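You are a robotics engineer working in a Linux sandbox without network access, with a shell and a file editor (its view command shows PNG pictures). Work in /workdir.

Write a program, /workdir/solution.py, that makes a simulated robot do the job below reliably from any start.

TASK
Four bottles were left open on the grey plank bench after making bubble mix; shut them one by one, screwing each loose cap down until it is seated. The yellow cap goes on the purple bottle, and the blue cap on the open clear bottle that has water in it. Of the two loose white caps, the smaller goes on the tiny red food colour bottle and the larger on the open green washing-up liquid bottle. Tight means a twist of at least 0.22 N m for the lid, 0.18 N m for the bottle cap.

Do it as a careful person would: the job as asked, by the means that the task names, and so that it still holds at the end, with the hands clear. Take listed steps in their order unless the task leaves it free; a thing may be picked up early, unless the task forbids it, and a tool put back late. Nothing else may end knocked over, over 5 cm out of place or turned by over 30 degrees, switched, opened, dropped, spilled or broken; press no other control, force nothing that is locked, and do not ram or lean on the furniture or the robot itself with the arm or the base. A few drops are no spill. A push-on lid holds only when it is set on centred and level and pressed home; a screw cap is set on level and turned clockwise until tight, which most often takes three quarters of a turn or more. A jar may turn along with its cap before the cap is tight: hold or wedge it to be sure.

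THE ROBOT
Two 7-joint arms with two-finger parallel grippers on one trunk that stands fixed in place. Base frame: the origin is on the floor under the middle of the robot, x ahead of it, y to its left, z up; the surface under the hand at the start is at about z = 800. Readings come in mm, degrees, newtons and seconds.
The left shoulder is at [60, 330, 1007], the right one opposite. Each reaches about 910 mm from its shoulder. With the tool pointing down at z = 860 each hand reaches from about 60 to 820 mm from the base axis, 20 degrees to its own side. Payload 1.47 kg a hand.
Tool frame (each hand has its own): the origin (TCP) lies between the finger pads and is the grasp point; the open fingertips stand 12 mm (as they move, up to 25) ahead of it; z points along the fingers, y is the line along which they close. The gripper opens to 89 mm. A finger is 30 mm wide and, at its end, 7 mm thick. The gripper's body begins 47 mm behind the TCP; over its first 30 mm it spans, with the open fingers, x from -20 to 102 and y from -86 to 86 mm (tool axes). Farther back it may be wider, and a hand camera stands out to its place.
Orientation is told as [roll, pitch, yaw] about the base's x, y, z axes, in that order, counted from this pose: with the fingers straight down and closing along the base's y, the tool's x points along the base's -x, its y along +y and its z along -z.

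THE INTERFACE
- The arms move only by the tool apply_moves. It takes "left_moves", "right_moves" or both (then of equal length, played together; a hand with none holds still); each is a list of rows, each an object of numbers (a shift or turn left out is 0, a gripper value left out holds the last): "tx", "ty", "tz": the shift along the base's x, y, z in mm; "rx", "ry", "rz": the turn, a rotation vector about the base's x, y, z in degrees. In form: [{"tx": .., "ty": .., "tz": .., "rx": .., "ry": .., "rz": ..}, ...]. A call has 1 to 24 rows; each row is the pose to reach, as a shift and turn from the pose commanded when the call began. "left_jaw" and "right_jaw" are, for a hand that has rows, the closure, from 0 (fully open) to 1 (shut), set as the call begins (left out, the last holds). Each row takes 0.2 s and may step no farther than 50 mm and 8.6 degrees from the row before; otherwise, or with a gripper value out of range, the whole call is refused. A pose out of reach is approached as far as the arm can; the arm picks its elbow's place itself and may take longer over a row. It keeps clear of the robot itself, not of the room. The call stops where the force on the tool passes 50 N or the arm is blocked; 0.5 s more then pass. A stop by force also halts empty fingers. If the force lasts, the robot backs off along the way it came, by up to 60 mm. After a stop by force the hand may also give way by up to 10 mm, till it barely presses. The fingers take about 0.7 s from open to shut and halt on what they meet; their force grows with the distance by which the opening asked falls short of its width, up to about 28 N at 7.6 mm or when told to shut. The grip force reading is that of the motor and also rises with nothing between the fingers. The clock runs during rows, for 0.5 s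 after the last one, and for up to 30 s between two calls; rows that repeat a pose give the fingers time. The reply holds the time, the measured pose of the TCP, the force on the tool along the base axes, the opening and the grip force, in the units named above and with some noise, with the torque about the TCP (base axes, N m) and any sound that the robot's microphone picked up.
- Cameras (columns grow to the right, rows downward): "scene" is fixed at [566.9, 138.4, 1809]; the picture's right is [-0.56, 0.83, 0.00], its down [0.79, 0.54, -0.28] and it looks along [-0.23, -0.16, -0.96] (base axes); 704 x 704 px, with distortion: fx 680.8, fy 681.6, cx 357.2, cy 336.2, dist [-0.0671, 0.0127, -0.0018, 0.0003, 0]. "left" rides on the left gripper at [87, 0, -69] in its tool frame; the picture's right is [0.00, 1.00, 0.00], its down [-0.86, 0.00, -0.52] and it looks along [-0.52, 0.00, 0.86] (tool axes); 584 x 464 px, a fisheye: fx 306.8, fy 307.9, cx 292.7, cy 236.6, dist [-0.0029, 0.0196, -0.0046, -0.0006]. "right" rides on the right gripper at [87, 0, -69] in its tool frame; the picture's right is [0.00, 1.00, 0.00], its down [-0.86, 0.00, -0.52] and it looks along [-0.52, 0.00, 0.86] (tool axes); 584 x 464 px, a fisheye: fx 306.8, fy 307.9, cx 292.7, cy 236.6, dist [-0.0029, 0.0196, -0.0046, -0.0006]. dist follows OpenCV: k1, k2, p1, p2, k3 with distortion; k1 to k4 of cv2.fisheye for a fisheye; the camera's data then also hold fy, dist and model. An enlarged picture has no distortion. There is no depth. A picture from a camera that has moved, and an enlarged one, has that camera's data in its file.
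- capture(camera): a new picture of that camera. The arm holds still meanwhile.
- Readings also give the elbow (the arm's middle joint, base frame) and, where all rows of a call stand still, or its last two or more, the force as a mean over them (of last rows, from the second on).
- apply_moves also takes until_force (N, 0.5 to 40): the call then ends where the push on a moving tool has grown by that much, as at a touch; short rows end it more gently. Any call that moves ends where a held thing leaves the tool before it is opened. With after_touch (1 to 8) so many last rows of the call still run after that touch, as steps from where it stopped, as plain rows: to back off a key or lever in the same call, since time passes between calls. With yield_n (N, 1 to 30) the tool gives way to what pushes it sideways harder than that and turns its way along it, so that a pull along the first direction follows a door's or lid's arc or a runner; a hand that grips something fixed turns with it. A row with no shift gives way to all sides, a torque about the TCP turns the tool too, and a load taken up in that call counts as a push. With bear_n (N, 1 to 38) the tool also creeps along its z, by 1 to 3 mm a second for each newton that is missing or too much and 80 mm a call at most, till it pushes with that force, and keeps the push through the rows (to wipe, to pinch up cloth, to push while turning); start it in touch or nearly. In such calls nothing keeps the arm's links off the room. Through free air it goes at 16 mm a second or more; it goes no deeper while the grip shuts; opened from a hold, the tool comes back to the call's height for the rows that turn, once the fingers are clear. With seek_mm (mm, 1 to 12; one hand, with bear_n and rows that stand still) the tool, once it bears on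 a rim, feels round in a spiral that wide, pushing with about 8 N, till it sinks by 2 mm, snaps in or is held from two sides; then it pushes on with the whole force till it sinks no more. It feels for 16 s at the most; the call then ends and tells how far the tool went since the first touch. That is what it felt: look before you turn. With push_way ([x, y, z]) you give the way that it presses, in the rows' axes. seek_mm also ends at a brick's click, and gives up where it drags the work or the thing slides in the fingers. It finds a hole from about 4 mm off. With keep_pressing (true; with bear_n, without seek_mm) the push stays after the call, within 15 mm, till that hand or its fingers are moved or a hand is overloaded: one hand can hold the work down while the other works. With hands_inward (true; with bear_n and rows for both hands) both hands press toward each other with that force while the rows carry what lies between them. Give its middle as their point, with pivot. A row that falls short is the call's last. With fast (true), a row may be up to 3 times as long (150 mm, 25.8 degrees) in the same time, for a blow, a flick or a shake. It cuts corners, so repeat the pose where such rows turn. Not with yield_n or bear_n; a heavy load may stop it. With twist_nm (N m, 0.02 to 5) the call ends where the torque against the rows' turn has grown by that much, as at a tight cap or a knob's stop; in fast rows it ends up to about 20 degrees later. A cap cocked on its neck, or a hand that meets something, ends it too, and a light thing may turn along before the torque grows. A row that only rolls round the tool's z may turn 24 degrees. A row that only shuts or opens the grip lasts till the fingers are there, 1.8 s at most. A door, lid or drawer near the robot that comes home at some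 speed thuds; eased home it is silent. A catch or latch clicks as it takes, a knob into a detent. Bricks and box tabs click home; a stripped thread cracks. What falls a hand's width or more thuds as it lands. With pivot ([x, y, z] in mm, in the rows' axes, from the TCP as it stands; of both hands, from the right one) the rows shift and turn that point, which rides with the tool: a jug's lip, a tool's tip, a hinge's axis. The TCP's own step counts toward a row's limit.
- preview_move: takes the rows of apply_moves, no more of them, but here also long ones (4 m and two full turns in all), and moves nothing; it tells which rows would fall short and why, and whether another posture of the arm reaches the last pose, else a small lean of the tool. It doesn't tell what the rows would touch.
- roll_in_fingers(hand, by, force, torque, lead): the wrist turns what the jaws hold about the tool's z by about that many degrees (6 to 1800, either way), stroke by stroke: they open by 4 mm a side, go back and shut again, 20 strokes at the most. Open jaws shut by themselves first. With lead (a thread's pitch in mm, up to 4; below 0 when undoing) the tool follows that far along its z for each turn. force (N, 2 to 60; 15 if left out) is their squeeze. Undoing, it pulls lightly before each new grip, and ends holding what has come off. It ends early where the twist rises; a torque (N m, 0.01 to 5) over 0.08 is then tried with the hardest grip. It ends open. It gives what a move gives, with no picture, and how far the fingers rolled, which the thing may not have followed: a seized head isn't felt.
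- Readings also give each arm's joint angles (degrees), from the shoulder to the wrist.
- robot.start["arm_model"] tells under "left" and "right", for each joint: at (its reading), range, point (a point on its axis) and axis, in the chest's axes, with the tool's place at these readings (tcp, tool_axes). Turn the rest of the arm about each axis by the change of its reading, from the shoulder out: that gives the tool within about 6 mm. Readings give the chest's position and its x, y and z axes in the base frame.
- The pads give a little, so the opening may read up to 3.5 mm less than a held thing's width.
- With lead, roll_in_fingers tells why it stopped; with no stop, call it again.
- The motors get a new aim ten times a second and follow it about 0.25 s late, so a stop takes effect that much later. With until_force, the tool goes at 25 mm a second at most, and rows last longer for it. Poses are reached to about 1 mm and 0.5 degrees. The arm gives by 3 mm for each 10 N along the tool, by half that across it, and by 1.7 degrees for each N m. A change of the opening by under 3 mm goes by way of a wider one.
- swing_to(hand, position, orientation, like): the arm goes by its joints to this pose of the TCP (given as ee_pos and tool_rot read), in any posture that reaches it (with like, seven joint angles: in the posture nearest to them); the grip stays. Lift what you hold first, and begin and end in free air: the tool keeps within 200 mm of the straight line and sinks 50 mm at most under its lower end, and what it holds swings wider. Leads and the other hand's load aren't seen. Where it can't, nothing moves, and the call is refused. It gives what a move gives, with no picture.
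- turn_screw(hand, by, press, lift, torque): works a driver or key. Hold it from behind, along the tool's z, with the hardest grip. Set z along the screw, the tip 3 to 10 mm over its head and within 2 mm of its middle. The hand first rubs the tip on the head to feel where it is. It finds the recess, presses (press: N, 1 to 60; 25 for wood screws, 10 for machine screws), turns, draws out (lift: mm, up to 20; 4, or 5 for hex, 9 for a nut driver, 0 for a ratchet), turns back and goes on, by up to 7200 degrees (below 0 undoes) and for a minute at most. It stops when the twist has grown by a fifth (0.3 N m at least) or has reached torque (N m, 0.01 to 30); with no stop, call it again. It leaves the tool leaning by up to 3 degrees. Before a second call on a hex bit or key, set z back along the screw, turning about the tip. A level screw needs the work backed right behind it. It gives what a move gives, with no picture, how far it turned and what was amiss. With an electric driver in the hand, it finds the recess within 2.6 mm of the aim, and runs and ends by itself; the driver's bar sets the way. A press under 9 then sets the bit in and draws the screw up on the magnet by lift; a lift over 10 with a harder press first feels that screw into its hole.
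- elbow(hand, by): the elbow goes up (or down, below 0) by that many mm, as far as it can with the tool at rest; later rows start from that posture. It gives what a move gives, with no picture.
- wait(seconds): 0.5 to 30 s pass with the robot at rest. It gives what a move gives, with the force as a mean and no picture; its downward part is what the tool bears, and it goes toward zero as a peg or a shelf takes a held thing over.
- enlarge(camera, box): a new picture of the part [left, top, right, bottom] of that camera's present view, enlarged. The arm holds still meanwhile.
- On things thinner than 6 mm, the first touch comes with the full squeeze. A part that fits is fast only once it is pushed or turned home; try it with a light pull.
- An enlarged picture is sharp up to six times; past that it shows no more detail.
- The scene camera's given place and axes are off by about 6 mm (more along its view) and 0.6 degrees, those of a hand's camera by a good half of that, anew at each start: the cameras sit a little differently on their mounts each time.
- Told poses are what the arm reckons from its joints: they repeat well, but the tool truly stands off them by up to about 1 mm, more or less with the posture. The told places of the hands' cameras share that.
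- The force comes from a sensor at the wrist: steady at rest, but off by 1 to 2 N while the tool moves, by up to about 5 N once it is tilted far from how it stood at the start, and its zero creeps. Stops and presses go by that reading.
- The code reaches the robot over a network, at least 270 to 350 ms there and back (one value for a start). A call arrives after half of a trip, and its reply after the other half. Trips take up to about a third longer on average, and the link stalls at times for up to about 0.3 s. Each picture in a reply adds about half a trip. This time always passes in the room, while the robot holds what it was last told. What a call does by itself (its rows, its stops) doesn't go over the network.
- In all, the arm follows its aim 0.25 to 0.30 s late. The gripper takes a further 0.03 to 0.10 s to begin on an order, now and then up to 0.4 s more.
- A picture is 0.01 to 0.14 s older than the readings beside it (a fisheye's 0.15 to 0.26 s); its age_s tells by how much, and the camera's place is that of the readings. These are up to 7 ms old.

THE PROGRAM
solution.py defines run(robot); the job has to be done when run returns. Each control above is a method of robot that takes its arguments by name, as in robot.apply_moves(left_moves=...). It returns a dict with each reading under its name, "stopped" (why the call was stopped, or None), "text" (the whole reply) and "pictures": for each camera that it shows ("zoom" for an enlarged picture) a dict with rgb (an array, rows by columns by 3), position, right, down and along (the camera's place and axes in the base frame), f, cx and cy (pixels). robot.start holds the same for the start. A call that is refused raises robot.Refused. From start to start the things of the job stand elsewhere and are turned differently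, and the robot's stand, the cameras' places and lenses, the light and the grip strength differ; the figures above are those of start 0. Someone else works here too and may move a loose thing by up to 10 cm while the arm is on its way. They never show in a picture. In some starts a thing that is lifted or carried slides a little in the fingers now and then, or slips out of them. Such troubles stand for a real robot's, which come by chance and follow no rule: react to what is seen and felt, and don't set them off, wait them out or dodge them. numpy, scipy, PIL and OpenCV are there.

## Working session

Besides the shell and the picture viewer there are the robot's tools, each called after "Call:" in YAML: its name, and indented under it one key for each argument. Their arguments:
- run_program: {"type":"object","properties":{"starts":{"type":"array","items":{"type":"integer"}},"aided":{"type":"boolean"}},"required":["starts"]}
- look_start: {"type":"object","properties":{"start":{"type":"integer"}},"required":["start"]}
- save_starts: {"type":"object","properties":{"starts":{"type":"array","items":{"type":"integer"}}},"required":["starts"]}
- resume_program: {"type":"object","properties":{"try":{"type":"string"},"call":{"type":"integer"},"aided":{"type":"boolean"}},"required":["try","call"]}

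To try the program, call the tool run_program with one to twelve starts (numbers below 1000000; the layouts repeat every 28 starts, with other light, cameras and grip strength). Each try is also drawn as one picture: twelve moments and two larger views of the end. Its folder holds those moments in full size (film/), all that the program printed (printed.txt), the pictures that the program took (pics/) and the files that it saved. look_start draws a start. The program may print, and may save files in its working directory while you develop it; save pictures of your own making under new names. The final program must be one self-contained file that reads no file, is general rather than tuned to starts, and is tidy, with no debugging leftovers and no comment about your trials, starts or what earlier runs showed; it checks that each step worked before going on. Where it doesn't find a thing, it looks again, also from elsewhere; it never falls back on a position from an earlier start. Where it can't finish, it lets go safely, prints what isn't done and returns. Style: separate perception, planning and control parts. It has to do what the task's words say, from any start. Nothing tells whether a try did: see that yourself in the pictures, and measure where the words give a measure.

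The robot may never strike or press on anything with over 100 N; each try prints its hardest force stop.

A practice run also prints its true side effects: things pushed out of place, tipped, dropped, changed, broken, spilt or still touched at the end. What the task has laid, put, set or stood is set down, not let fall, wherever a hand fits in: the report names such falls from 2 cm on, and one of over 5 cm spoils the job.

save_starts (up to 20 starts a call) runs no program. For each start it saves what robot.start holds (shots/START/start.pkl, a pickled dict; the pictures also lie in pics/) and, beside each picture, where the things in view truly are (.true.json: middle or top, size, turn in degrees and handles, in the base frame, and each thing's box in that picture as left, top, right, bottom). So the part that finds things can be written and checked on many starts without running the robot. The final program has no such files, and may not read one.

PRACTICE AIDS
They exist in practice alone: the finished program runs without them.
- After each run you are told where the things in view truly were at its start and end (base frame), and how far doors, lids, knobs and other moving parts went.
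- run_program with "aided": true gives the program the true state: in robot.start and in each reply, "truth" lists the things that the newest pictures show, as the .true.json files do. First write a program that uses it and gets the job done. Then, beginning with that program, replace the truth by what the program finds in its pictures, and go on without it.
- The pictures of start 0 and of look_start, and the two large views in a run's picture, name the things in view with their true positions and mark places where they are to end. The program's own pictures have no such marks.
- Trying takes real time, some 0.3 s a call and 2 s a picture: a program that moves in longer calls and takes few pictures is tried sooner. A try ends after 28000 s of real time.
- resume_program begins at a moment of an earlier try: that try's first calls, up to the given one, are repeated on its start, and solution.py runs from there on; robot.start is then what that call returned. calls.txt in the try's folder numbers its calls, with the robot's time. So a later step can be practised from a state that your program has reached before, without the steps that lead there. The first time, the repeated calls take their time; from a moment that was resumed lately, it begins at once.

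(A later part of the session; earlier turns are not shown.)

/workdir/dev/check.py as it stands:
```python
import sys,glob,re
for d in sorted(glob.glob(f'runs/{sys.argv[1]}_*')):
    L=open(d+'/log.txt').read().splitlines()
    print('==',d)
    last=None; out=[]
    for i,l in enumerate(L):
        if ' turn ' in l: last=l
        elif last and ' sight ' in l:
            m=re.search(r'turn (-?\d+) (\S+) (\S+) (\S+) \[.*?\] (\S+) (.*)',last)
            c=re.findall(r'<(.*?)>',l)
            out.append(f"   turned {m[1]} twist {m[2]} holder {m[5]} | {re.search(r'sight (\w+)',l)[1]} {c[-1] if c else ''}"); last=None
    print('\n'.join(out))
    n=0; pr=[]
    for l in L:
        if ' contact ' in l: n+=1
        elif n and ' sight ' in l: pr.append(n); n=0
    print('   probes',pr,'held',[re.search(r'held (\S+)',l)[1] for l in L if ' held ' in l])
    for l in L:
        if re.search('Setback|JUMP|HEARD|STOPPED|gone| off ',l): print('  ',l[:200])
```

Call:
run_program:
  starts: [37,72,69,56,30,87,61,55]
  aided: true

```text
start 37: the program ran to its end; ended at 695 s after 475 calls; force stops 0; side effects: none; picture: runs/030_start37/film.png
truly, at the start (base frame, mm): food colour bottle middle [572.0, 295.0, 836.0], turned -33.0 degrees; washing-up liquid bottle middle [444.0, 104.0, 881.0], turned 88.0 degrees; empty plastic bottle middle [615.0, -46.0, 892.0], turned 6.0 degrees; bubble mix bottle middle [576.0, -246.0, 866.0], turned 18.0 degrees; lid middle [390.0, 60.0, 808.0], turned -90.0 degrees; lid middle [390.0, 200.0, 808.0], turned -90.0 degrees; lid middle [390.0, -90.0, 808.0], turned -90.0 degrees; bottle cap middle [390.0, -230.0, 807.0], turned -90.0 degrees
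truly, at the end (base frame, mm): food colour bottle middle [573.0, 296.0, 836.0], turned -31.0 degrees; washing-up liquid bottle middle [448.0, 112.0, 881.0], turned 74.0 degrees; empty plastic bottle middle [616.0, -43.0, 892.0], turned 4.0 degrees; bubble mix bottle middle [576.0, -245.0, 866.0], turned 14.0 degrees; lid middle [576.0, -245.0, 929.0], turned -19.0 degrees; lid middle [573.0, 296.0, 869.0], turned 48.0 degrees; bottle base middle [605.0, 500.0, 812.0], turned -80.0 degrees; sponge middle [610.0, -550.0, 816.0]; lid middle [448.0, 112.0, 959.0], turned -43.0 degrees
truly, parts that move: air pump dial turns from 0 (shut) to 90 (open) degrees: 0 at the start, 0 to 0 on the way, 0 at the end
The yellow cap turned 264 degrees, to a twist of 0.32 N m.
The blue cap turned 359 degrees, to a twist of 0.27 N m.
The small white cap turned 261 degrees, to a twist of 0.30 N m.
The large white cap turned 267 degrees, to a twist of 0.30 N m.
All four bottles are shut tight.

start 72: the program ran to its end; ended at 638 s after 439 calls; force stops 0; side effects: none; picture: runs/030_start72/film.png
truly, at the start (base frame, mm): food colour bottle middle [549.0, 186.0, 836.0], turned 166.0 degrees; washing-up liquid bottle middle [655.0, 99.0, 881.0], turned 8.0 degrees; empty plastic bottle middle [721.0, -96.0, 892.0], turned -108.0 degrees; bubble mix bottle middle [705.0, -266.0, 866.0], turned -35.0 degrees; lid middle [490.0, 150.0, 808.0], turned -90.0 degrees; lid middle [490.0, 10.0, 808.0], turned -90.0 degrees; lid middle [490.0, -140.0, 808.0], turned -90.0 degrees
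truly, at the end (base frame, mm): food colour bottle middle [550.0, 186.0, 836.0], turned 165.0 degrees; washing-up liquid bottle middle [654.0, 100.0, 881.0], turned 8.0 degrees; empty plastic bottle middle [729.0, -99.0, 892.0], turned -108.0 degrees; bubble mix bottle middle [711.0, -265.0, 866.0], turned -39.0 degrees; lid middle [550.0, 186.0, 869.0], turned 39.0 degrees
truly, parts that move: air pump dial turns from 0 (shut) to 90 (open) degrees: 0 at the start, 0 to 0 on the way, 0 at the end
The yellow cap turned 264 degrees, to a twist of 0.30 N m.
The blue cap turned 354 degrees, to a twist of 0.30 N m.
The small white cap turned 263 degrees, to a twist of 0.31 N m.
The large white cap turned 268 degrees, to a twist of 0.30 N m.
All four bottles are shut tight.

start 69: the program ran to its end; ended at 600 s after 431 calls; force stops 0; side effects: none; picture: runs/030_start69/film.png
truly, at the start (base frame, mm): food colour bottle middle [562.0, 194.0, 836.0], turned 163.0 degrees; washing-up liquid bottle middle [501.0, 93.0, 881.0], turned -87.0 degrees; empty plastic bottle middle [605.0, -60.0, 892.0], turned 68.0 degrees; bubble mix bottle middle [536.0, -265.0, 866.0], turned 126.0 degrees; lid middle [440.0, 200.0, 808.0], turned -90.0 degrees; bottle cap middle [440.0, -230.0, 807.0], turned -90.0 degrees; lid middle [440.0, 60.0, 808.0], turned -90.0 degrees; lid middle [440.0, -90.0, 808.0], turned -90.0 degrees
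truly, at the end (base frame, mm): food colour bottle middle [564.0, 192.0, 836.0], turned 163.0 degrees; washing-up liquid bottle middle [500.0, 98.0, 881.0], turned -88.0 degrees; empty plastic bottle middle [602.0, -60.0, 892.0], turned 57.0 degrees; bubble mix bottle middle [537.0, -266.0, 866.0], turned 128.0 degrees; lid middle [537.0, -266.0, 929.0], turned -15.0 degrees; bottle base middle [655.0, 500.0, 812.0], turned -80.0 degrees; lid middle [564.0, 192.0, 869.0], turned 31.0 degrees; sponge middle [660.0, -550.0, 816.0]; lid middle [500.0, 98.0, 958.0], turned 11.0 degrees
The yellow cap turned 260 degrees, to a twist of 0.31 N m.
The blue cap turned 368 degrees, to a twist of 0.25 N m.
The small white cap turned 264 degrees, to a twist of 0.32 N m.
The large white cap turned 272 degrees, to a twist of 0.30 N m.
All four bottles are shut tight.

start 56: the program ran to its end; ended at 627 s after 432 calls; force stops 0; side effects: none; picture: runs/030_start56/film.png
truly, at the start (base frame, mm): food colour bottle middle [627.0, 134.0, 836.0], turned 72.0 degrees; washing-up liquid bottle middle [489.0, 98.0, 881.0], turned 94.0 degrees; empty plastic bottle middle [497.0, -138.0, 892.0], turned 15.0 degrees; bubble mix bottle middle [488.0, -300.0, 866.0], turned -113.0 degrees; lid middle [390.0, -90.0, 808.0], turned -90.0 degrees; lid middle [390.0, 200.0, 808.0], turned -90.0 degrees; bottle cap middle [390.0, -230.0, 807.0], turned -90.0 degrees; lid middle [390.0, 60.0, 808.0], turned -90.0 degrees
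truly, at the end (base frame, mm): food colour bottle middle [628.0, 132.0, 836.0], turned 70.0 degrees; washing-up liquid bottle middle [486.0, 98.0, 881.0], turned 107.0 degrees; empty plastic bottle middle [499.0, -139.0, 892.0], turned 9.0 degrees; bubble mix bottle middle [487.0, -300.0, 866.0], turned -118.0 degrees; lid middle [487.0, -300.0, 929.0], turned -15.0 degrees; bottle cap middle [499.0, -139.0, 979.0], turned -75.0 degrees; bottle base middle [605.0, 500.0, 812.0], turned -80.0 degrees; sponge middle [610.0, -550.0, 816.0]; lid middle [486.0, 98.0, 959.0], turned 28.0 degrees; bottomless bottle middle [725.0, 400.0, 880.0], turned -60.0 degrees
truly, parts that move: air pump dial turns from 0 (shut) to 90 (open) degrees: 0 at the start, 0 to 0 on the way, 0 at the end
The yellow cap turned 265 degrees, to a twist of 0.31 N m.
The blue cap turned 362 degrees, to a twist of 0.26 N m.
The small white cap turned 264 degrees, to a twist of 0.30 N m.
The large white cap turned 264 degrees, to a twist of 0.30 N m.
All four bottles are shut tight.

start 30: the program ran to its end; ended at 659 s after 453 calls; force stops 0; side effects: none; picture: runs/030_start30/film.png
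truly, at the start (base frame, mm): food colour bottle middle [574.0, 210.0, 836.0], turned -22.0 degrees; washing-up liquid bottle middle [652.0, 35.0, 881.0], turned 17.0 degrees; empty plastic bottle middle [498.0, -18.0, 892.0], turned 136.0 degrees; bubble mix bottle middle [492.0, -239.0, 866.0], turned 69.0 degrees; bottle cap middle [390.0, -230.0, 807.0], turned -90.0 degrees; lid middle [390.0, -90.0, 808.0], turned -90.0 degrees; lid middle [390.0, 200.0, 808.0], turned -90.0 degrees; lid middle [390.0, 60.0, 808.0], turned -90.0 degrees
truly, at the end (base frame, mm): food colour bottle middle [577.0, 208.0, 836.0], turned -22.0 degrees; washing-up liquid bottle middle [667.0, 11.0, 881.0], turned 16.0 degrees; empty plastic bottle middle [499.0, -19.0, 892.0], turned 135.0 degrees; bubble mix bottle middle [492.0, -239.0, 866.0], turned 69.0 degrees; lid middle [492.0, -239.0, 929.0], turned -61.0 degrees; bottle base middle [605.0, 500.0, 812.0], turned -80.0 degrees; sponge middle [610.0, -550.0, 816.0]; lid middle [577.0, 208.0, 869.0], turned -13.0 degrees
truly, parts that move: air pump dial turns from 0 (shut) to 90 (open) degrees: 0 at the start, 0 to 0 on the way, 0 at the end
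The yellow cap turned 259 degrees, to a twist of 0.30 N m.
The blue cap turned 352 degrees, to a twist of 0.29 N m.
The small white cap turned 261 degrees, to a twist of 0.30 N m.
Setback: the left hand was stopped: stopped in row 12 (left hand): the arm was blocked (arm near the other arm); the commanded pose is now the measured one.
The large white cap turned 265 degrees, to a twist of 0.30 N m.
All four bottles are shut tight.

start 87: the program ran to its end; ended at 648 s after 438 calls; force stops 0; side effects: none; picture: runs/030_start87/film.png
truly, at the start (base frame, mm): food colour bottle middle [782.0, 219.0, 836.0], turned 153.0 degrees; washing-up liquid bottle middle [771.0, 92.0, 881.0], turned 138.0 degrees; empty plastic bottle middle [604.0, -40.0, 892.0], turned 32.0 degrees; bubble mix bottle middle [594.0, -275.0, 866.0], turned -19.0 degrees; lid middle [490.0, -40.0, 808.0], turned -90.0 degrees; bottle cap middle [490.0, -180.0, 807.0], turned -90.0 degrees
truly, at the end (base frame, mm): food colour bottle middle [784.0, 222.0, 836.0], turned 154.0 degrees; washing-up liquid bottle middle [771.0, 86.0, 881.0], turned 135.0 degrees; empty plastic bottle middle [604.0, -40.0, 892.0], turned 33.0 degrees; bubble mix bottle middle [593.0, -274.0, 866.0], turned -28.0 degrees; lid middle [593.0, -274.0, 929.0], turned -45.0 degrees
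truly, parts that move: air pump dial turns from 0 (shut) to 90 (open) degrees: 0 at the start, 0 to 0 on the way, 0 at the end
The yellow cap turned 268 degrees, to a twist of 0.30 N m.
The blue cap turned 352 degrees, to a twist of 0.26 N m.
The small white cap turned 261 degrees, to a twist of 0.31 N m.
The large white cap turned 269 degrees, to a twist of 0.30 N m.
All four bottles are shut tight.

start 61: the program ran to its end; ended at 640 s after 436 calls; force stops 0; side effects: none; picture: runs/030_start61/film.png
truly, at the start (base frame, mm): food colour bottle middle [721.0, 170.0, 836.0], turned 70.0 degrees; washing-up liquid bottle middle [716.0, 48.0, 881.0], turned 102.0 degrees; empty plastic bottle middle [577.0, -131.0, 892.0], turned -53.0 degrees; bubble mix bottle middle [591.0, -308.0, 866.0], turned -41.0 degrees; lid middle [490.0, 200.0, 808.0], turned -90.0 degrees; lid middle [490.0, 60.0, 808.0], turned -90.0 degrees; bottle cap middle [490.0, -230.0, 807.0], turned -90.0 degrees; lid middle [490.0, -90.0, 808.0], turned -90.0 degrees
truly, at the end (base frame, mm): food colour bottle middle [725.0, 171.0, 836.0], turned 70.0 degrees; washing-up liquid bottle middle [718.0, 42.0, 881.0], turned 103.0 degrees; empty plastic bottle middle [575.0, -127.0, 892.0], turned -66.0 degrees; bubble mix bottle middle [590.0, -307.0, 866.0], turned -52.0 degrees; lid middle [590.0, -307.0, 929.0], turned -107.0 degrees; bottle cap middle [575.0, -127.0, 979.0], turned -165.0 degrees
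truly, parts that move: air pump dial turns from 0 (shut) to 90 (open) degrees: 0 at the start, 0 to 0 on the way, 0 at the end
The yellow cap turned 272 degrees, to a twist of 0.32 N m.
The blue cap turned 370 degrees, to a twist of 0.24 N m.
The small white cap turned 263 degrees, to a twist of 0.30 N m.
The large white cap turned 266 degrees, to a twist of 0.30 N m.
All four bottles are shut tight.

start 55: the program ran to its end; ended at 546 s after 386 calls; force stops 0; side effects: none; picture: runs/030_start55/film.png
truly, at the start (base frame, mm): food colour bottle middle [476.0, 234.0, 836.0], turned -96.0 degrees; washing-up liquid bottle middle [694.0, 78.0, 881.0], turned 143.0 degrees; empty plastic bottle middle [571.0, -95.0, 892.0], turned 112.0 degrees; bubble mix bottle middle [584.0, -299.0, 866.0], turned -19.0 degrees; bottle cap middle [390.0, -180.0, 807.0], turned -90.0 degrees; lid middle [390.0, 110.0, 808.0], turned -90.0 degrees; lid middle [390.0, -40.0, 808.0], turned -90.0 degrees; lid middle [390.0, 250.0, 808.0], turned -90.0 degrees
truly, at the end (base frame, mm): food colour bottle middle [475.0, 235.0, 836.0], turned -95.0 degrees; washing-up liquid bottle middle [695.0, 79.0, 881.0], turned 144.0 degrees; empty plastic bottle middle [570.0, -94.0, 892.0], turned 114.0 degrees; bubble mix bottle middle [583.0, -298.0, 866.0], turned -16.0 degrees; lid middle [583.0, -298.0, 929.0], turned -25.0 degrees; lid middle [475.0, 235.0, 869.0], turned 31.0 degrees; sponge middle [610.0, -500.0, 816.0]; bottle base middle [605.0, 550.0, 812.0], turned -80.0 degrees; bottomless bottle middle [725.0, 450.0, 880.0], turned -60.0 degrees
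truly, parts that move: air pump dial turns from 0 (shut) to 90 (open) degrees: 0 at the start, 0 to 0 on the way, 0 at the end
The yellow cap turned 260 degrees, to a twist of 0.31 N m.
The blue cap turned 351 degrees, to a twist of 0.28 N m.
The small white cap turned 263 degrees, to a twist of 0.32 N m.
The large white cap turned 268 degrees, to a twist of 0.30 N m.
All four bottles are shut tight.
```

```bash
cd /workdir && python dev/check.py 030 | cut -c1-210; grep -n -B8 -A6 'Setback' runs/030_start30/log.txt | cut -c1-220
```

```text
== runs/030_start30
   turned 259 twist 0.3 holder -0.29 | purple yel [ 493. -240.  929.] y-62.0 t1
   turned 352 twist 0.29 holder -0.61 | clear blu [499. -20. 979.] y-174.0 t0
   turned 261 twist 0.3 holder -0.69 | red whi [578. 208. 869.] y-13.0 t0
   turned 265 twist 0.3 holder -0.27 | green whi [564.  51. 959.] y-1.0 t0
   probes [2, 13, 1, 1] held ['0.8', '0.81', '0.8', '0.71', '0.59', '0.65', '0.83', '0.57', '0.76', '0.88', '0.7', '0.65']
   [378 532s] STOPPED apply_moves stopped in row 12 (left hand): the arm was blocked (arm near the other arm); the commanded pose is now the measured one
   [378 532s] Setback: the left hand was stopped: stopped in row 12 (left hand): the arm was blocked (arm near the other arm); the commanded pose is now the measured one.
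   [379 535s] off [ 0.5 -3. -2.2] 0.3
   [380 537s] off [-0.5 -3.5 -2.3] 0.3
== runs/030_start37
   turned 264 twist 0.32 holder -0.64 | purple yel [ 575. -245.  929.] y-19.0 t0
   turned 359 twist 0.27 holder -0.28 | clear blu [615. -43. 979.] y-73.0 t0
   turned 261 twist 0.3 holder -0.12 | red whi [573. 297. 869.] y48.0 t0
   turned 267 twist 0.3 holder -0.3 | green whi [510. 128. 959.] y-30.0 t0
   probes [1, 29, 1, 1] held ['0.78', '0.68', '0.66', '0.69', '0.59', '0.56', '0.84', '0.64', '0.66', '0.85', '0.75', '0.65']
   [251 350s] off [ 1.4 -2.5 3.3] 0.5
   [252 352s] off [ 1.4 -2.6 3.3] 0.5
== runs/030_start55
   turned 260 twist 0.31 holder -0.3 | purple yel [ 583. -298.  929.] y-25.0 t0
   turned 351 twist 0.28 holder -0.28 | clear blu [569. -91. 979.] y-79.0 t1
   turned 263 twist 0.32 holder -0.45 | red whi [474. 235. 869.] y30.0 t0
   turned 268 twist 0.3 holder -0.27 | green whi [630. 111. 959.] y-44.0 t0
   probes [1, 1, 1, 1] held ['0.68', '0.61', '0.6', '0.66', '0.65', '0.58', '0.71', '0.5', '0.6', '0.73', '0.53', '0.51']
== runs/030_start56
   turned 265 twist 0.31 holder -0.46 | purple yel [ 487. -300.  929.] y-15.0 t0
   turned 362 twist 0.26 holder -0.42 | clear blu [574. -91. 979.] y-75.0 t0
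   turned 264 twist 0.3 holder -0.22 | red whi [628. 132. 869.] y98.0 t0
   turned 264 twist 0.3 holder -0.24 | green whi [500. 244. 959.] y28.0 t0
   probes [1, 1, 1, 1] held ['0.84', '0.82', '0.84', '0.73', '0.65', '0.65', '0.8', '0.73', '0.74', '0.8', '0.63', '0.71']
   [271 385s] gone scene green bottle [504. 254.7] <gre [499. 245. 881.] y105.0 t0>
   [296 428s] off [-0.1 1.5 2.6] 0.5
   [297 430s] off [-0.  1.5 2.7] 0.4
== runs/030_start61
   turned 272 twist 0.32 holder -0.26 | purple yel [ 590. -307.  929.] y-107.0 t0
   turned 370 twist 0.24 holder -0.2 | clear blu [ 575. -126.  979.] y-165.0 t0
   turned 263 twist 0.3 holder -0.37 | red whi [627. 136. 869.] y32.0 t0
   turned 266 twist 0.3 holder -0.33 | green whi [570.  10. 959.] y-10.0 t0
   probes [2, 1, 1, 1] held ['0.75', '0.59', '0.57', '0.64', '0.58', '0.57', '0.69', '0.68', '0.75', '0.86', '0.57', '0.6']
== runs/030_start69
   turned 260 twist 0.31 holder -0.14 | purple yel [ 537. -266.  929.] y-15.0 t0
   turned 368 twist 0.25 holder 0.11 | clear blu [604. -59. 979.] y172.0 t1
   turned 264 twist 0.32 holder -0.21 | red whi [564. 192. 869.] y31.0 t0
   turned 272 twist 0.3 holder -0.25 | green whi [598.  62. 959.] y12.0 t0
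   probes [1, 14, 1, 1] held ['0.88', '0.75', '0.71', '0.72', '0.73', '0.73', '0.77', '0.67', '0.74', '0.78', '0.77', '0.63']
== runs/030_start72
   turned 264 twist 0.3 holder -0.34 | purple yel [ 663. -257.  929.] y-9.0 t1
   turned 354 twist 0.3 holder -0.37 | clear blu [ 640. -122.  979.] y-70.0 t0
   turned 263 twist 0.31 holder -0.37 | red whi [550. 186. 869.] y39.0 t0
   turned 268 twist 0.3 holder -0.35 | green whi [654. 100. 959.] y-14.0 t0
   probes [2, 5, 1, 1] held ['0.83', '0.84', '0.86', '0.74', '0.61', '0.58', '0.72', '0.68', '0.64', '0.86', '0.59', '0.53']
== runs/030_start87
   turned 268 twist 0.3 holder -0.61 | purple yel [ 593. -274.  929.] y-45.0 t0
   turned 352 twist 0.26 holder -0.55 | clear blu [604. -40. 979.] y-65.0 t0
   turned 261 twist 0.31 holder -0.57 | red whi [658. 208. 869.] y27.0 t0
   turned 269 twist 0.3 holder -0.63 | green whi [621.  86. 959.] y-11.0 t0
   probes [1, 5, 1, 1] held ['0.82', '0.81', '0.76', '0.78', '0.8', '0.78', '0.79', '0.66', '0.66', '0.77', '0.75', '0.79']
117-[357 500s] held 0.7 [ 0.6 -0.1 21.5] [ 599.5  48.3 1045.1] 31.7 <whi [ 599.   49. 1024.] y-96.0 t0>
118-[361 505s] held 0.65 [ 0.6 -0.1 21. ] [598.8 49. 982.6] 31.7 <whi [599.  49. 962.] y-96.0 t0>
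119-[361 505s] contact [ 0.2 0.3 -9.4] [ 0.1 -0.3] [ 0.2 -0.6 0.1] <whi [599.  49. 962.] y-96.0 t0> <gre [599.  50. 882.] y17.0 t0>
120-[365 509s] sight green bottle (([598.2, 49.7]), 0.78) [599.3 48.8] <gre [598.  50. 881.] y17.0 t0> <whi [598.  50. 961.] y-96.0 t0>
121-[368 515s] PLAN screw green bottle right -42.0 [598.2 49.7] [ 62.5 -107.5]
122-[373 522s] sight green bottle (([598.7, 48.8]), 0.93) [598.2 49.7] <gre [598.  50. 881.] y17.0 t0> <whi [598.  50. 961.] y-96.0 t0>
123-[377 529s] holding 55.7 15.6 [-3.6 -0.2 -2.6] <gre [598.  49. 881.] y16.0 t0>
124-[378 532s] STOPPED apply_moves stopped in row 12 (left hand): the arm was blocked (arm near the other arm); the commanded pose is now the measured one
125:[378 532s] Setback: the left hand was stopped: stopped in row 12 (left hand): the arm was blocked (arm near the other arm); the commanded pose is now the measured one.
126-[378 532s] state <pur [ 492. -239.  866.] y69.0 t0> <cle [499. -19. 892.] y135.0 t0> <red [577. 208. 836.] y-22.0 t0> <gre [598.  49. 882.] y16.0 t0> <yel [ 492. -239.  929.] y-61.0 t0> <blu [499. -19. 979.] y-174.0 
127-[379 535s] off [ 0.5 -3. -2.2] 0.3
128-[380 537s] off [-0.5 -3.5 -2.3] 0.3
129-[386 547s] PLAN screw green bottle left -48.0 [598.7 48.8 563.4 50.7] [127.1 -42.9]
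130-[391 553s] sight green bottle (([599.1, 47.9]), 0.89) [598.7 48.8] <gre [598.  49. 881.] y16.0 t0> <whi [598.  49. 961.] y-96.0 t0>
131-[395 561s] holding 55.2 15.7 [ 0.4 -0.7 -0.7] <gre [598.  49. 881.] y16.0 t0>
```

```bash
cd /workdir && grep -n 'gre' runs/030_start37/log.txt | grep -v ' turn ' | cut -c1-170 | tail -32; echo; grep -n 'gre' runs/030_start56/log.txt | grep -v ' turn ' | cut -c1-170 | tail -24; echo; grep ' turn ' runs/030_start61/log.txt | cut -c1-170 | head -32
```

```text
1:[11 7s] survey [('pur', 0.82), ('cle', 0.66), ('red', 0.9), ('gre', 0.9), ('yel', 0.89), ('blu', 0.9), ('sma', 0.94), ('lar', 0.93)]
5:[25 42s] green bottle 4 [444.6 103.3] [0.1 0.2] <gre [444. 104. 881.] y88.0 t0>
35:[96 138s] The yellow cap turned 264 degrees, to a twist of 0.32 N m.
96:[268 381s] The blue cap turned 359 degrees, to a twist of 0.27 N m.
98:[278 398s] PLAN room green bottle right 66.0 [444.6 103.3 510.6 128.7]
99:[283 406s] sight green bottle (([444.3, 104.9]), 0.82) [444.6 103.3] <gre [444. 104. 881.] y88.0 t0>
100:[287 413s] holding 54.7 11.6 [-0.5 -1.1 0.2] <gre [444. 104. 881.] y88.0 t0>
101:[289 417s] carry [507.2 121. 857.8] 54.7 <gre [510. 127. 891.] y88.0 t0>
102:[291 420s] stood [507.4 121.8 847.9] <gre [510. 128. 881.] y88.0 t0>
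128:[368 532s] The small white cap turned 261 degrees, to a twist of 0.30 N m.
130:[378 549s] PLAN set green bottle left 8 -24 [ 65.9 -104.1]
131:[384 555s] sight green bottle (([510.5, 127. ]), 0.73) [510.5 128.5] <gre [510. 128. 881.] y88.0 t0>
132:[388 560s] sight green bottle (([510.3, 127.4]), 0.7) [510.5 127. ] <gre [510. 128. 881.] y88.0 t0>
136:[406 580s] sight green bottle (([510.4, 127.2]), 0.75) [510.3 127.4] <gre [510. 128. 881.] y88.0 t0>
139:[412 586s] contact [ 0.3 0.2 -9.6] [ 0.2 -0.3] [-0.2 0.1 0.9] <whi [511. 128. 962.] y-125.0 t0> <gre [511. 128. 882.] y88.0 t0>
140:[416 589s] sight green bottle (([510.4, 128.2]), 0.89) [510.7 127.4] <gre [511. 128. 881.] y88.0 t0> <whi [511. 128. 961.] y-125.0 t0>
141:[419 595s] PLAN screw green bottle right 60.0 [510.4 128.2] [ 65.9 -104.1]
142:[424 603s] sight green bottle (([511.5, 130.4]), 0.92) [510.4 128.2] <gre [511. 128. 881.] y88.0 t0> <whi [511. 128. 961.] y-125.0 t0>
143:[428 610s] holding 55.7 12.7 [-0.4 -1.  0.1] <gre [510. 129. 881.] y88.0 t0>
144:[433 615s] sight green bottle (([510.4, 127.1]), 0.81) [511.5 130.4] <gre [510. 128. 881.] y88.0 t0> <whi [510. 128. 961.] y-125.0 t0>
155:[447 647s] The large white cap turned 267 degrees, to a twist of 0.30 N m.
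156:[450 648s] sight green bottle (([510.2, 128.5]), 0.82) [510.4 127.1] <gre [510. 128. 882.] y88.0 t0> <whi [510. 128. 959.] y-30.0 t0>
157:[457 663s] PLAN back green bottle right 66.0 [511.5 130.6 445.5 105.2]
158:[462 671s] sight green bottle (([511. , 129.8]), 0.88) [511.5 130.6] <gre [510. 128. 881.] y88.0 t0> <whi [510. 128. 959.] y-30.0 t0>
159:[466 678s] holding 54.7 11.5 [-0.4 -0.7 0. ] <gre [510. 129. 882.] y88.0 t0>
160:[468 682s] carry [442.2 99. 859.8] 55.2 <gre [448. 111. 882.] y74.0 t0>
161:[470 685s] stood [442.2 99.2 859.5] <gre [448. 112. 881.] y74.0 t0>

85:[257 361s] sight green bottle (([488.1, 95.3]), 0.81) [488.7 97.4] <gre [489.  98. 881.] y94.0 t0>
86:[261 368s] holding 55.4 12.4 [-0.1 -0.3 -0.3] <gre [489.  98. 881.] y94.0 t0>
87:[263 373s] carry [500.8 247.5 858.8] 54.7 <gre [499. 245. 882.] y105.0 t0>
88:[265 375s] stood [500.9 247.4 858.3] <gre [499. 245. 881.] y105.0 t0>
89:[271 385s] gone scene green bottle [504. 254.7] <gre [499. 245. 881.] y105.0 t0>
90:[273 385s] search scene green bottle (([499.3, 244.8]), 0.87, ([0., 0., 1.])) None <gre [499. 245. 881.] y105.0 t0>
108:[306 443s] The small white cap turned 264 degrees, to a twist of 0.30 N m.
110:[316 460s] PLAN set green bottle left -32 -11 [ 79. -91.]
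111:[322 465s] sight green bottle (([499.2, 244.5]), 0.73) [499.3 244.8] <gre [499. 245. 881.] y105.0 t0>
112:[325 469s] sight green bottle (([499.1, 245.2]), 0.7) [499.2 244.5] <gre [499. 245. 881.] y105.0 t0>
116:[343 487s] sight green bottle (([498.9, 244.7]), 0.76) [499.1 245.2] <gre [499. 245. 881.] y105.0 t0>
119:[349 492s] contact [ 0.5 -0.4 -9.2] [0.6 0.3] [ 0.  0.3 -0.1] <whi [500. 245. 962.] y-70.0 t0> <gre [500. 245. 882.] y105.0 t0>
120:[353 496s] sight green bottle (([498.8, 244.9]), 0.88) [499.4 244.3] <gre [500. 245. 881.] y105.0 t0> <whi [500. 245. 961.] y-70.0 t0>
121:[356 501s] PLAN screw green bottle right 66.0 [498.8 244.9] [ 79. -91.]
122:[362 508s] sight green bottle (([498.9, 243.3]), 0.87) [498.8 244.9] <gre [500. 245. 881.] y105.0 t0> <whi [500. 245. 961.] y-70.0 t0>
123:[366 515s] holding 54.7 10.4 [ 0.4 -0.4 0.1] <gre [499. 245. 881.] y106.0 t0>
124:[371 519s] sight green bottle (([498.5, 244.3]), 0.73) [498.9 243.3] <gre [499. 245. 881.] y106.0 t0> <whi [499. 245. 961.] y-69.0 t0>
135:[385 550s] The large white cap turned 264 degrees, to a twist of 0.30 N m.
136:[388 551s] sight green bottle (([498.7, 243.8]), 0.88) [498.5 244.3] <gre [499. 244. 882.] y107.0 t0> <whi [500. 244. 959.] y28.0 t0>
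137:[395 565s] PLAN back green bottle left 54.0 [498.8 243.4 486.  98.2]
138:[401 573s] sight green bottle (([499.4, 243.8]), 0.88) [498.8 243.4] <gre [499. 244. 881.] y107.0 t0> <whi [499. 244. 959.] y28.0 t0>
139:[405 580s] holding 55.1 13.0 [1. 0.8 0. ] <gre [499. 244. 881.] y107.0 t0>
140:[407 585s] carry [481.1 92.1 858.1] 55.1 <gre [486.  98. 891.] y107.0 t0>
141:[409 588s] stood [481.7 92.1 848.6] <gre [486.  98. 881.] y107.0 t0>

[88 121s] turn 170 0.03 False 17.2 [-1.9 0.8 4.4] 0.07 <yel [ 591. -307.  930.] y-7.0 t0> <pur [ 591. -307.  867.] y-42.0 t0>
[93 133s] turn 247 0.03 True 13.8 [-0.6 1.4 0.2] 0.19 <yel [ 591. -308.  929.] y-84.0 t0> <pur [ 591. -307.  867.] y-41.0 t0>
[94 134s] turn 253 0.19 True 13.7 [-0.4 0.2 0.2] -0.14 <yel [ 591. -308.  929.] y-89.0 t0> <pur [ 591. -307.  867.] y-42.0 t0>
[95 135s] turn 256 0.23 True 13.7 [-0.2 0.1 -0.1] -0.14 <yel [ 591. -308.  929.] y-92.0 t0> <pur [ 591. -308.  867.] y-42.0 t0>
[96 136s] turn 258 0.25 True 13.7 [-0.5 0.  0.3] -0.14 <yel [ 591. -308.  929.] y-94.0 t0> <pur [ 591. -308.  867.] y-43.0 t0>
[97 138s] turn 260 0.25 True 13.7 [-0.9 0.1 0. ] -0.13 <yel [ 591. -308.  929.] y-96.0 t0> <pur [ 591. -308.  867.] y-43.0 t0>
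[98 139s] turn 262 0.25 True 13.7 [-0.5 0.4 -0.3] -0.1 <yel [ 591. -308.  929.] y-98.0 t0> <pur [ 591. -308.  867.] y-45.0 t0>
[99 140s] turn 264 0.25 True 13.7 [-0.9 0.8 0.1] -0.04 <yel [ 591. -308.  929.] y-100.0 t0> <pur [ 590. -307.  867.] y-47.0 t0>
[100 141s] turn 266 0.25 True 13.9 [-0.2 0.2 -0.2] -0.07 <yel [ 591. -308.  929.] y-102.0 t0> <pur [ 590. -308.  867.] y-49.0 t0>
[101 143s] turn 268 0.25 True 13.9 [-0.3 0.2 -0.2] -0.09 <yel [ 590. -308.  929.] y-104.0 t0> <pur [ 590. -308.  867.] y-51.0 t0>
[102 144s] turn 270 0.29 True 13.9 [-0.4 0.4 0. ] -0.22 <yel [ 591. -308.  929.] y-106.0 t0> <pur [ 591. -308.  867.] y-52.0 t0>
[103 145s] turn 272 0.32 True 13.9 [-0.1 -0.1 0. ] -0.26 <yel [ 591. -308.  929.] y-108.0 t0> <pur [ 591. -308.  867.] y-52.0 t0>
[170 235s] turn 170 0.01 False 18.2 [-0.2 -1.5 4.5] 0.07 <blu [ 576. -129.  981.] y27.0 t1> <cle [ 577. -130.  892.] y-53.0 t1>
[175 250s] turn 339 0.01 True 14.8 [ 0. -0.4 1.5] 0.17 <blu [ 575. -125.  980.] y-140.0 t2> <cle [ 576. -128.  893.] y-53.0 t2>
[179 256s] turn 345 0.16 True 16.9 [ 0.4 -0.5 -0.2] -0.09 <blu [ 577. -129.  979.] y-146.0 t0> <cle [ 577. -130.  892.] y-53.0 t0>
[180 258s] turn 347 0.16 True 17.0 [0.7 0.6 0. ] -0.06 <blu [ 577. -129.  979.] y-148.0 t1> <cle [ 577. -130.  892.] y-54.0 t0>
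[181 259s] turn 350 0.19 True 17.0 [ 0.9 0.1 -0.2] -0.18 <blu [ 578. -129.  979.] y-150.0 t1> <cle [ 577. -129.  892.] y-54.0 t0>
[182 261s] turn 352 0.21 True 17.2 [ 0.9 0.9 -0.2] -0.18 <blu [ 577. -129.  979.] y-151.0 t0> <cle [ 577. -129.  892.] y-55.0 t0>
[183 262s] turn 354 0.21 True 17.2 [ 1.6 1.2 -0.1] -0.15 <blu [ 577. -129.  979.] y-153.0 t1> <cle [ 577. -129.  892.] y-55.0 t0>
[184 263s] turn 356 0.21 True 17.4 [ 0.8 1.2 -0.1] -0.12 <blu [ 578. -129.  979.] y-154.0 t1> <cle [ 577. -129.  892.] y-56.0 t0>
[185 265s] turn 358 0.21 True 17.3 [ 0.8 0.8 -0.3] -0.12 <blu [ 577. -129.  979.] y-156.0 t1> <cle [ 577. -129.  892.] y-58.0 t0>
[186 266s] turn 360 0.21 True 17.5 [0.4 0.5 0.2] -0.09 <blu [ 577. -129.  979.] y-158.0 t1> <cle [ 577. -128.  892.] y-60.0 t1>
[187 267s] turn 362 0.21 True 17.6 [-0.8 0.7 0.3] -0.05 <blu [ 577. -129.  979.] y-160.0 t1> <cle [ 576. -128.  892.] y-62.0 t1>
[188 268s] turn 364 0.21 True 17.6 [-0.1 0.7 -0.3] -0.09 <blu [ 577. -128.  979.] y-161.0 t1> <cle [ 576. -128.  892.] y-64.0 t1>
[189 270s] turn 366 0.21 True 17.6 [-0.2 0.8 -0.5] -0.17 <blu [ 577. -128.  979.] y-163.0 t1> <cle [ 576. -128.  892.] y-65.0 t1>
[190 271s] turn 368 0.22 True 17.7 [-0.8 0.2 0. ] -0.2 <blu [ 577. -128.  979.] y-165.0 t1> <cle [ 576. -127.  892.] y-66.0 t1>
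[191 272s] turn 370 0.24 True 17.7 [-0.4 0.4 -0.1] -0.2 <blu [ 577. -128.  979.] y-166.0 t1> <cle [ 576. -127.  892.] y-67.0 t1>
[279 390s] turn 89 0.02 False 18.4 [-2.7 0.9 5.3] -0.15 <whi [627. 136. 870.] y-157.0 t0> <red [627. 136. 836.] y71.0 t0>
[283 400s] turn 180 0.02 False 14.0 [-4.8 0.5 3.7] -0.23 <whi [628. 136. 869.] y113.0 t0> <red [628. 136. 836.] y71.0 t0>
[287 410s] turn 249 0.02 True 14.4 [-1.1 -0.1 -0.5] 0.02 <whi [627. 136. 869.] y44.0 t0> <red [627. 136. 837.] y71.0 t0>
[288 411s] turn 255 0.2 True 14.4 [ 0.2 -0.5 -0.2] -0.26 <whi [628. 136. 869.] y39.0 t0> <red [627. 136. 837.] y71.0 t0>
[289 412s] turn 257 0.22 True 14.4 [ 0.5 0.5 -0.1] -0.3 <whi [628. 136. 869.] y37.0 t0> <red [627. 136. 837.] y70.0 t0>
```

```bash
cd /workdir && for s in 37 69 30; do echo == $s; grep 'contact.*<blu\|held.*<blu\|sight clear' runs/030_start$s/log.txt | cut -c1-175 | head -42; done
```

```text
== 37
[112 162s] sight clear bottle (([616. , -45.1]), 0.69) [615.1 -45. ] <cle [615. -46. 892.] y6.0 t0>
[116 167s] sight clear bottle (([615.8, -45.2]), 0.65) [616. -45.1] <cle [615. -46. 892.] y6.0 t0>
[126 179s] held 0.69 [ 1.4 -1.1 20. ] [ 391.1 -229.6 827. ] 30.1 <blu [ 390. -230.  807.] y-90.0 t0>
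[134 188s] sight clear bottle (([615.7, -44.8]), 0.66) [615.8 -45.2] <cle [615. -46. 892.] y6.0 t0>
[136 188s] held 0.59 [ 1.4 -1.1 19.2] [ 616.2 -45.7 1065.8] 30.1 <blu [ 616.  -46. 1046.] y-80.0 t0>
[138 193s] contact [ 0.6 0.4 -0.2] [ 0.7 -0.1] [ 0. -0.1 0. ] <blu [615. -47. 990.] y-80.0 t0> <cle [615. -46. 892.] y6.0 t0>
[141 197s] contact [-0.5 -0.2 0.7] [-0.5 -0.1] [-0.3 -0.3 0.9] <blu [614. -47. 991.] y-80.0 t0> <cle [615. -46. 892.] y6.0 t0>
[144 201s] contact [ 0.6 -0.7 0.6] [0.3 0.9] [-0.6 -0.6 0.5] <blu [615. -48. 991.] y-80.0 t0> <cle [615. -46. 892.] y6.0 t0>
[147 205s] contact [-0.5 0.8 0.6] [-0. -1.] [-0.2 -0.5 0.7] <blu [614. -46. 991.] y-80.0 t0> <cle [615. -46. 892.] y6.0 t0>
[150 209s] contact [-0.2 -1.8 0.6] [-1.  1.5] [-0.4 -0.7 0.8] <blu [614. -49. 991.] y-80.0 t0> <cle [615. -46. 892.] y6.0 t0>
[153 213s] contact [-0.5 -0.4 0.6] [-0.6 0.1] [-0.1 -0.5 0.5] <blu [614. -48. 991.] y-80.0 t0> <cle [615. -46. 892.] y6.0 t0>
[156 217s] contact [-1.5 -0.2 0.8] [-1.4 -0.5] [-0.7 -0.7 0.7] <blu [613. -47. 991.] y-80.0 t0> <cle [615. -46. 892.] y6.0 t0>
[159 221s] contact [0.2 1.8 0.9] [ 1. -1.5] [-0.4 -0.4 0.2] <blu [614. -45. 991.] y-80.0 t0> <cle [615. -46. 892.] y6.0 t0>
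[162 225s] contact [ 1.6 -0.1 0.6] [1.4 0.8] [-0.2 -0.6 0.6] <blu [616. -47. 991.] y-80.0 t0> <cle [615. -46. 892.] y6.0 t0>
[165 229s] contact [-1. -1.  0.5] [-1.3 0.4] [-0.3 -0.4 0.6] <blu [613. -48. 991.] y-80.0 t0> <cle [615. -46. 892.] y6.0 t0>
[168 233s] contact [1.1 1.1 0.9] [ 1.5 -0.5] [-0.3 -0.6 -0.2] <blu [616. -46. 991.] y-80.0 t0> <cle [615. -46. 892.] y6.0 t0>
[171 237s] contact [-1.5 0.7 0.8] [-1. -1.3] [-0.1 -0.6 0.7] <blu [613. -46. 991.] y-80.0 t0> <cle [615. -46. 892.] y6.0 t0>
[174 241s] contact [ 0.9 -1.4 0.9] [0.2 1.6] [-0.4 -0.6 0.3] <blu [615. -48. 991.] y-80.0 t0> <cle [615. -46. 892.] y6.0 t0>
[177 245s] contact [0.8 0.2 0.7] [0.8 0.2] [-0.2 -0.5 0.4] <blu [615. -47. 991.] y-80.0 t0> <cle [615. -46. 892.] y6.0 t0>
[180 249s] contact [-1.2 1.3 0.6] [-0.4 -1.7] [-0.1 -0.6 0.5] <blu [613. -46. 991.] y-80.0 t0> <cle [615. -46. 892.] y6.0 t0>
[183 253s] contact [-0.1 0.9 0.6] [ 0.4 -0.9] [-0.3 -0.7 0.4] <blu [614. -46. 991.] y-80.0 t0> <cle [615. -46. 892.] y6.0 t0>
[186 257s] contact [-0.7 -1.  0.6] [-1.1 0.6] [-0.3 -0.2 0.7] <blu [614. -48. 991.] y-80.0 t0> <cle [615. -46. 892.] y6.0 t0>
[189 261s] contact [ 2.6 -1.  0.5] [1.9 2.1] [-0.4 -0.3 0.3] <blu [617. -48. 991.] y-80.0 t0> <cle [615. -46. 892.] y6.0 t0>
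[192 265s] contact [ 1.7 -0.7 0.8] [1.2 1.4] [-0.4 -0.5 0.1] <blu [616. -48. 991.] y-80.0 t0> <cle [615. -46. 892.] y6.0 t0>
[195 269s] contact [ 0. -0.8 0.7] [-0.3 0.7] [-0.3 -0.7 0. ] <blu [614. -48. 991.] y-80.0 t0> <cle [615. -46. 892.] y6.0 t0>
[198 273s] contact [2. 0.3 0.7] [1.9 0.6] [-0.3 -0.6 0.2] <blu [616. -47. 991.] y-80.0 t0> <cle [615. -46. 892.] y6.0 t0>
[201 277s] contact [-2. -0.3 0.7] [-1.9 -0.7] [-0.5 -0.6 0.4] <blu [612. -48. 991.] y-80.0 t0> <cle [615. -46. 892.] y6.0 t0>
[204 281s] contact [-0.3 1.8 0.8] [ 0.6 -1.8] [-0.4 -0.9 0.1] <blu [614. -46. 991.] y-80.0 t0> <cle [615. -46. 892.] y6.0 t0>
[207 285s] contact [-2.4 -1.2 0.5] [-2.6 -0.1] [-0.3 -0.5 0.3] <blu [612. -48. 991.] y-80.0 t0> <cle [615. -46. 892.] y6.0 t0>
[210 289s] contact [-1. -1.8 0.4] [-1.8 1.2] [-0.5 -0.6 0.3] <blu [614. -49. 991.] y-80.0 t0> <cle [615. -46. 892.] y6.0 t0>
[213 293s] contact [ 0.5 -2.7 0.6] [-0.8 2.6] [-0.2 -0.7 0.1] <blu [615. -50. 991.] y-80.0 t0> <cle [615. -46. 892.] y6.0 t0>
[216 296s] contact [1.6 2. 0.6] [ 2.3 -1.1] [-0.3 -0.5 0.1] <blu [616. -45. 991.] y-80.0 t0> <cle [615. -46. 892.] y6.0 t0>
[219 300s] contact [ 1.8 -1.4 0.9] [1. 2.1] [-0.2 -0.8 0.2] <blu [616. -49. 991.] y-80.0 t0> <cle [615. -46. 892.] y6.0 t0>
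[224 305s] held 0.56 [ 1.4 -1.1 19.5] [ 615.8 -45.2 1001.6] 30.1 <blu [615. -46. 982.] y-80.0 t0>
[224 305s] contact [ 0.8 1.2 -8.9] [ 1.3 -0.7] [ 0.2 -0.7 0.1] <blu [615. -46. 982.] y-80.0 t0> <cle [615. -46. 892.] y6.0 t0>
[228 309s] sight clear bottle (([617. , -43.9]), 0.78) [616.5 -43.6] <cle [615. -46. 892.] y6.0 t0> <blu [615. -46. 982.] y-80.0 t0>
[237 323s] sight clear bottle (([614.9, -46. ]), 0.87) [617. -43.9] <cle [615. -46. 892.] y6.0 t0> <blu [615. -46. 982.] y-80.0 t0>
[246 335s] sight clear bottle (([616. , -41.6]), 0.66) [614.9 -46. ] <cle [616. -44. 892.] y6.0 t0> <blu [616. -44. 982.] y-80.0 t0>
[271 382s] sight clear bottle (([616. , -40.4]), 0.68) [616. -41.6] <cle [615. -43. 892.] y4.0 t0> <blu [615. -43. 979.] y-73.0 t0>
== 69
[111 151s] sight clear bottle (([605. , -60.6]), 0.65) [605.4 -60.4] <cle [605. -60. 892.] y68.0 t0>
[114 155s] sight clear bottle (([605.7, -61. ]), 0.61) [605. -60.6] <cle [605. -60. 892.] y68.0 t0>
[123 166s] held 0.72 [ 0.8 0.6 20. ] [ 440.6 -231.4 827. ] 30.4 <blu [ 440. -230.  807.] y-90.0 t0>
[131 174s] sight clear bottle (([605.9, -60.7]), 0.62) [605.7 -61. ] <cle [605. -60. 892.] y68.0 t0>
[133 174s] held 0.73 [ 0.8 0.6 18.7] [ 606.  -60.7 1066.4] 30.1 <blu [ 608.  -60. 1049.] y175.0 t0>
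[135 180s] contact [ 0.3 -0.4 -1.8] [0.1 0.5] [0.1 0.1 0.6] <blu [607. -60. 991.] y175.0 t0> <cle [605. -60. 892.] y68.0 t0>
[138 183s] contact [-1.  0.3 -1.7] [-0.7 -0.7] [0.3 0. 0.4] <blu [606. -59. 991.] y175.0 t0> <cle [605. -60. 892.] y68.0 t0>
[141 187s] contact [-0.2 0.6 -2. ] [ 0.1 -0.6] [0.1 0.3 0.7] <blu [606. -59. 991.] y175.0 t0> <cle [605. -60. 892.] y68.0 t0>
[144 191s] contact [ 1.  0.6 -1.8] [ 1.2 -0. ] [0.2 0.2 0.7] <blu [608. -59. 991.] y175.0 t0> <cle [605. -60. 892.] y68.0 t0>
[147 195s] contact [-0.8 -0. -1.9] [-0.7 -0.3] [-0.1 0.2 0.7] <blu [606. -60. 991.] y175.0 t0> <cle [605. -60. 892.] y68.0 t0>
[150 198s] contact [-0.6 -1.5 -1.8] [-1.2 1.1] [0.5 0.1 0.5] <blu [606. -61. 991.] y175.0 t0> <cle [605. -60. 892.] y68.0 t0>
[153 202s] contact [ 0.8 -0.5 -1.8] [0.5 0.8] [0. 0.2 0.8] <blu [607. -60. 991.] y175.0 t0> <cle [605. -60. 892.] y68.0 t0>
[156 206s] contact [ 0.8 1.4 -2. ] [ 1.4 -0.9] [0. 0.4 0.5] <blu [607. -58. 991.] y175.0 t0> <cle [605. -60. 892.] y68.0 t0>
[159 210s] contact [-0.7 1.3 -1.8] [-0. -1.4] [0. 0.2 0.5] <blu [606. -58. 991.] y175.0 t0> <cle [605. -60. 892.] y68.0 t0>
[162 214s] contact [ 0.4 -1.4 -1.9] [-0.3 1.5] [0. 0.1 0.5] <blu [607. -61. 991.] y175.0 t0> <cle [605. -60. 892.] y68.0 t0>
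[165 218s] contact [-1. -0.6 -1.9] [-1.1 0.1] [0. 0.1 0.6] <blu [606. -60. 991.] y175.0 t0> <cle [605. -60. 892.] y68.0 t0>
[168 222s] contact [ 1. -0.5 -1.8] [0.7 0.9] [0. 0. 0.8] <blu [607. -60. 991.] y175.0 t0> <cle [605. -60. 892.] y68.0 t0>
[171 225s] contact [ 2.2 0.2 -1.8] [2.1 0.9] [ 0.1 -0.1 0.6] <blu [609. -59. 991.] y175.0 t0> <cle [605. -60. 892.] y68.0 t0>
[176 230s] held 0.73 [ 0.8 0.6 18.7] [603.6 -60.5 998.8] 30.1 <blu [605. -60. 982.] y175.0 t0>
[176 230s] contact [ -1.3 -0. -11. ] [-1.1 -0.6] [0.2 0. 0.7] <blu [605. -60. 982.] y175.0 t0> <cle [605. -60. 892.] y69.0 t0>
[180 233s] sight clear bottle (([605.8, -60.5]), 0.85) [604.6 -60.7] <cle [605. -60. 892.] y69.0 t0> <blu [605. -60. 982.] y176.0 t0>
[188 246s] sight clear bottle (([605.6, -60.7]), 0.9) [605.8 -60.5] <cle [605. -60. 892.] y69.0 t0> <blu [605. -60. 982.] y176.0 t0>
[197 259s] sight clear bottle (([605.5, -58.7]), 0.65) [605.6 -60.7] <cle [606. -60. 892.] y68.0 t0> <blu [606. -60. 982.] y175.0 t0>
[224 303s] sight clear bottle (([603.9, -59.1]), 0.72) [605.5 -58.7] <cle [603. -59. 892.] y56.0 t1> <blu [604. -59. 979.] y172.0 t1>
== 30
[113 163s] sight clear bottle (([498.6, -18.9]), 0.67) [498.8 -18.8] <cle [498. -18. 892.] y136.0 t0>
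[116 167s] sight clear bottle (([499. , -19.2]), 0.65) [498.6 -18.9] <cle [498. -18. 892.] y136.0 t0>
[126 180s] held 0.71 [ 0.5 -0.1 20.1] [ 390.2 -231.8 827.1] 30.1 <blu [ 390. -230.  807.] y-90.0 t0>
[134 189s] sight clear bottle (([498.8, -19. ]), 0.61) [499. -19.2] <cle [498. -18. 892.] y136.0 t0>
[136 189s] held 0.59 [ 0.5 -0.1 21.6] [ 499.3 -19.2 1065.9] 30.1 <blu [ 500.  -18. 1046.] y179.0 t0>
[138 194s] contact [ 0.5 0.1 -1.6] [0.5 0.2] [0.2 0. 0.1] <blu [500. -18. 991.] y179.0 t0> <cle [498. -18. 892.] y136.0 t0>
[141 198s] contact [-0.8 0.1 -1.7] [-0.6 -0.5] [0.2 0.1 0. ] <blu [499. -19. 991.] y179.0 t0> <cle [498. -18. 892.] y136.0 t0>
[144 202s] contact [-0. -0.8 -1.5] [-0.4 0.6] [ 0.4 -0.4 0.1] <blu [499. -19. 991.] y179.0 t0> <cle [498. -18. 892.] y136.0 t0>
[147 206s] contact [-0.3 0.9 -1.6] [ 0.3 -0.9] [ 0.2 -0.1 0.2] <blu [499. -17. 991.] y179.0 t0> <cle [498. -18. 892.] y136.0 t0>
[150 210s] contact [ 1.2 -0.8 -1.6] [0.5 1.3] [-0.2 -0.3 0.5] <blu [501. -19. 991.] y179.0 t0> <cle [498. -18. 892.] y136.0 t0>
[153 213s] contact [ 1.2 1.2 -1.7] [ 1.6 -0.3] [ 0.3 -0.2 0.3] <blu [500. -17. 991.] y179.0 t0> <cle [498. -18. 892.] y136.0 t0>
[156 217s] contact [-1.9 -0.7 -1.6] [-1.9 -0.6] [ 0.3 -0.3 0.1] <blu [498. -19. 991.] y179.0 t0> <cle [498. -18. 892.] y136.0 t0>
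[159 221s] contact [-0.2 -1.3 -1.5] [-0.9 0.9] [ 0. -0.1 0.1] <blu [499. -20. 991.] y179.0 t0> <cle [498. -18. 892.] y136.0 t0>
[162 225s] contact [ 1.7 0.3 -1.4] [1.5 0.7] [ 0.1 -0.5 0.6] <blu [501. -18. 991.] y179.0 t0> <cle [498. -18. 892.] y136.0 t0>
[165 229s] contact [-1.5 1.4 -1.5] [-0.4 -2. ] [ 0.2 -0.1 0.6] <blu [498. -17. 991.] y179.0 t0> <cle [498. -18. 892.] y136.0 t0>
[168 233s] contact [-1. -1.4 -1.7] [-1.6 0.5] [ 0.4 -0.1 0.2] <blu [498. -20. 991.] y179.0 t0> <cle [498. -18. 892.] y136.0 t0>
[171 237s] contact [ 0.1 1.9 -1.9] [ 1.2 -1.5] [ 0.4 -0.3 0.7] <blu [499. -16. 991.] y179.0 t0> <cle [498. -18. 892.] y136.0 t0>
[176 241s] held 0.65 [ 0.5 -0.1 21.4] [ 497.1 -18.9 1001.7] 30.1 <blu [498. -18. 982.] y180.0 t0>
[176 241s] contact [ -1.2  0.4 -10.7] [-0.7 -1.1] [ 0.2 -0.4 0.5] <blu [498. -18. 982.] y180.0 t0> <cle [498. -18. 892.] y137.0 t0>
[180 244s] sight clear bottle (([499.2, -18.9]), 0.79) [497.6 -18.6] <cle [498. -18. 892.] y137.0 t0> <blu [498. -18. 982.] y180.0 t0>
[188 258s] sight clear bottle (([497.2, -19.3]), 0.88) [499.2 -18.9] <cle [498. -18. 892.] y137.0 t0> <blu [498. -18. 982.] y180.0 t0>
[197 270s] sight clear bottle (([499.3, -20.3]), 0.77) [497.2 -19.3] <cle [499. -19. 892.] y136.0 t0> <blu [499. -19. 982.] y179.0 t0>
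[217 307s] sight clear bottle (([500.3, -20.8]), 0.79) [499.3 -20.3] <cle [499. -20. 892.] y135.0 t0> <blu [499. -20. 979.] y-174.0 t0>
```

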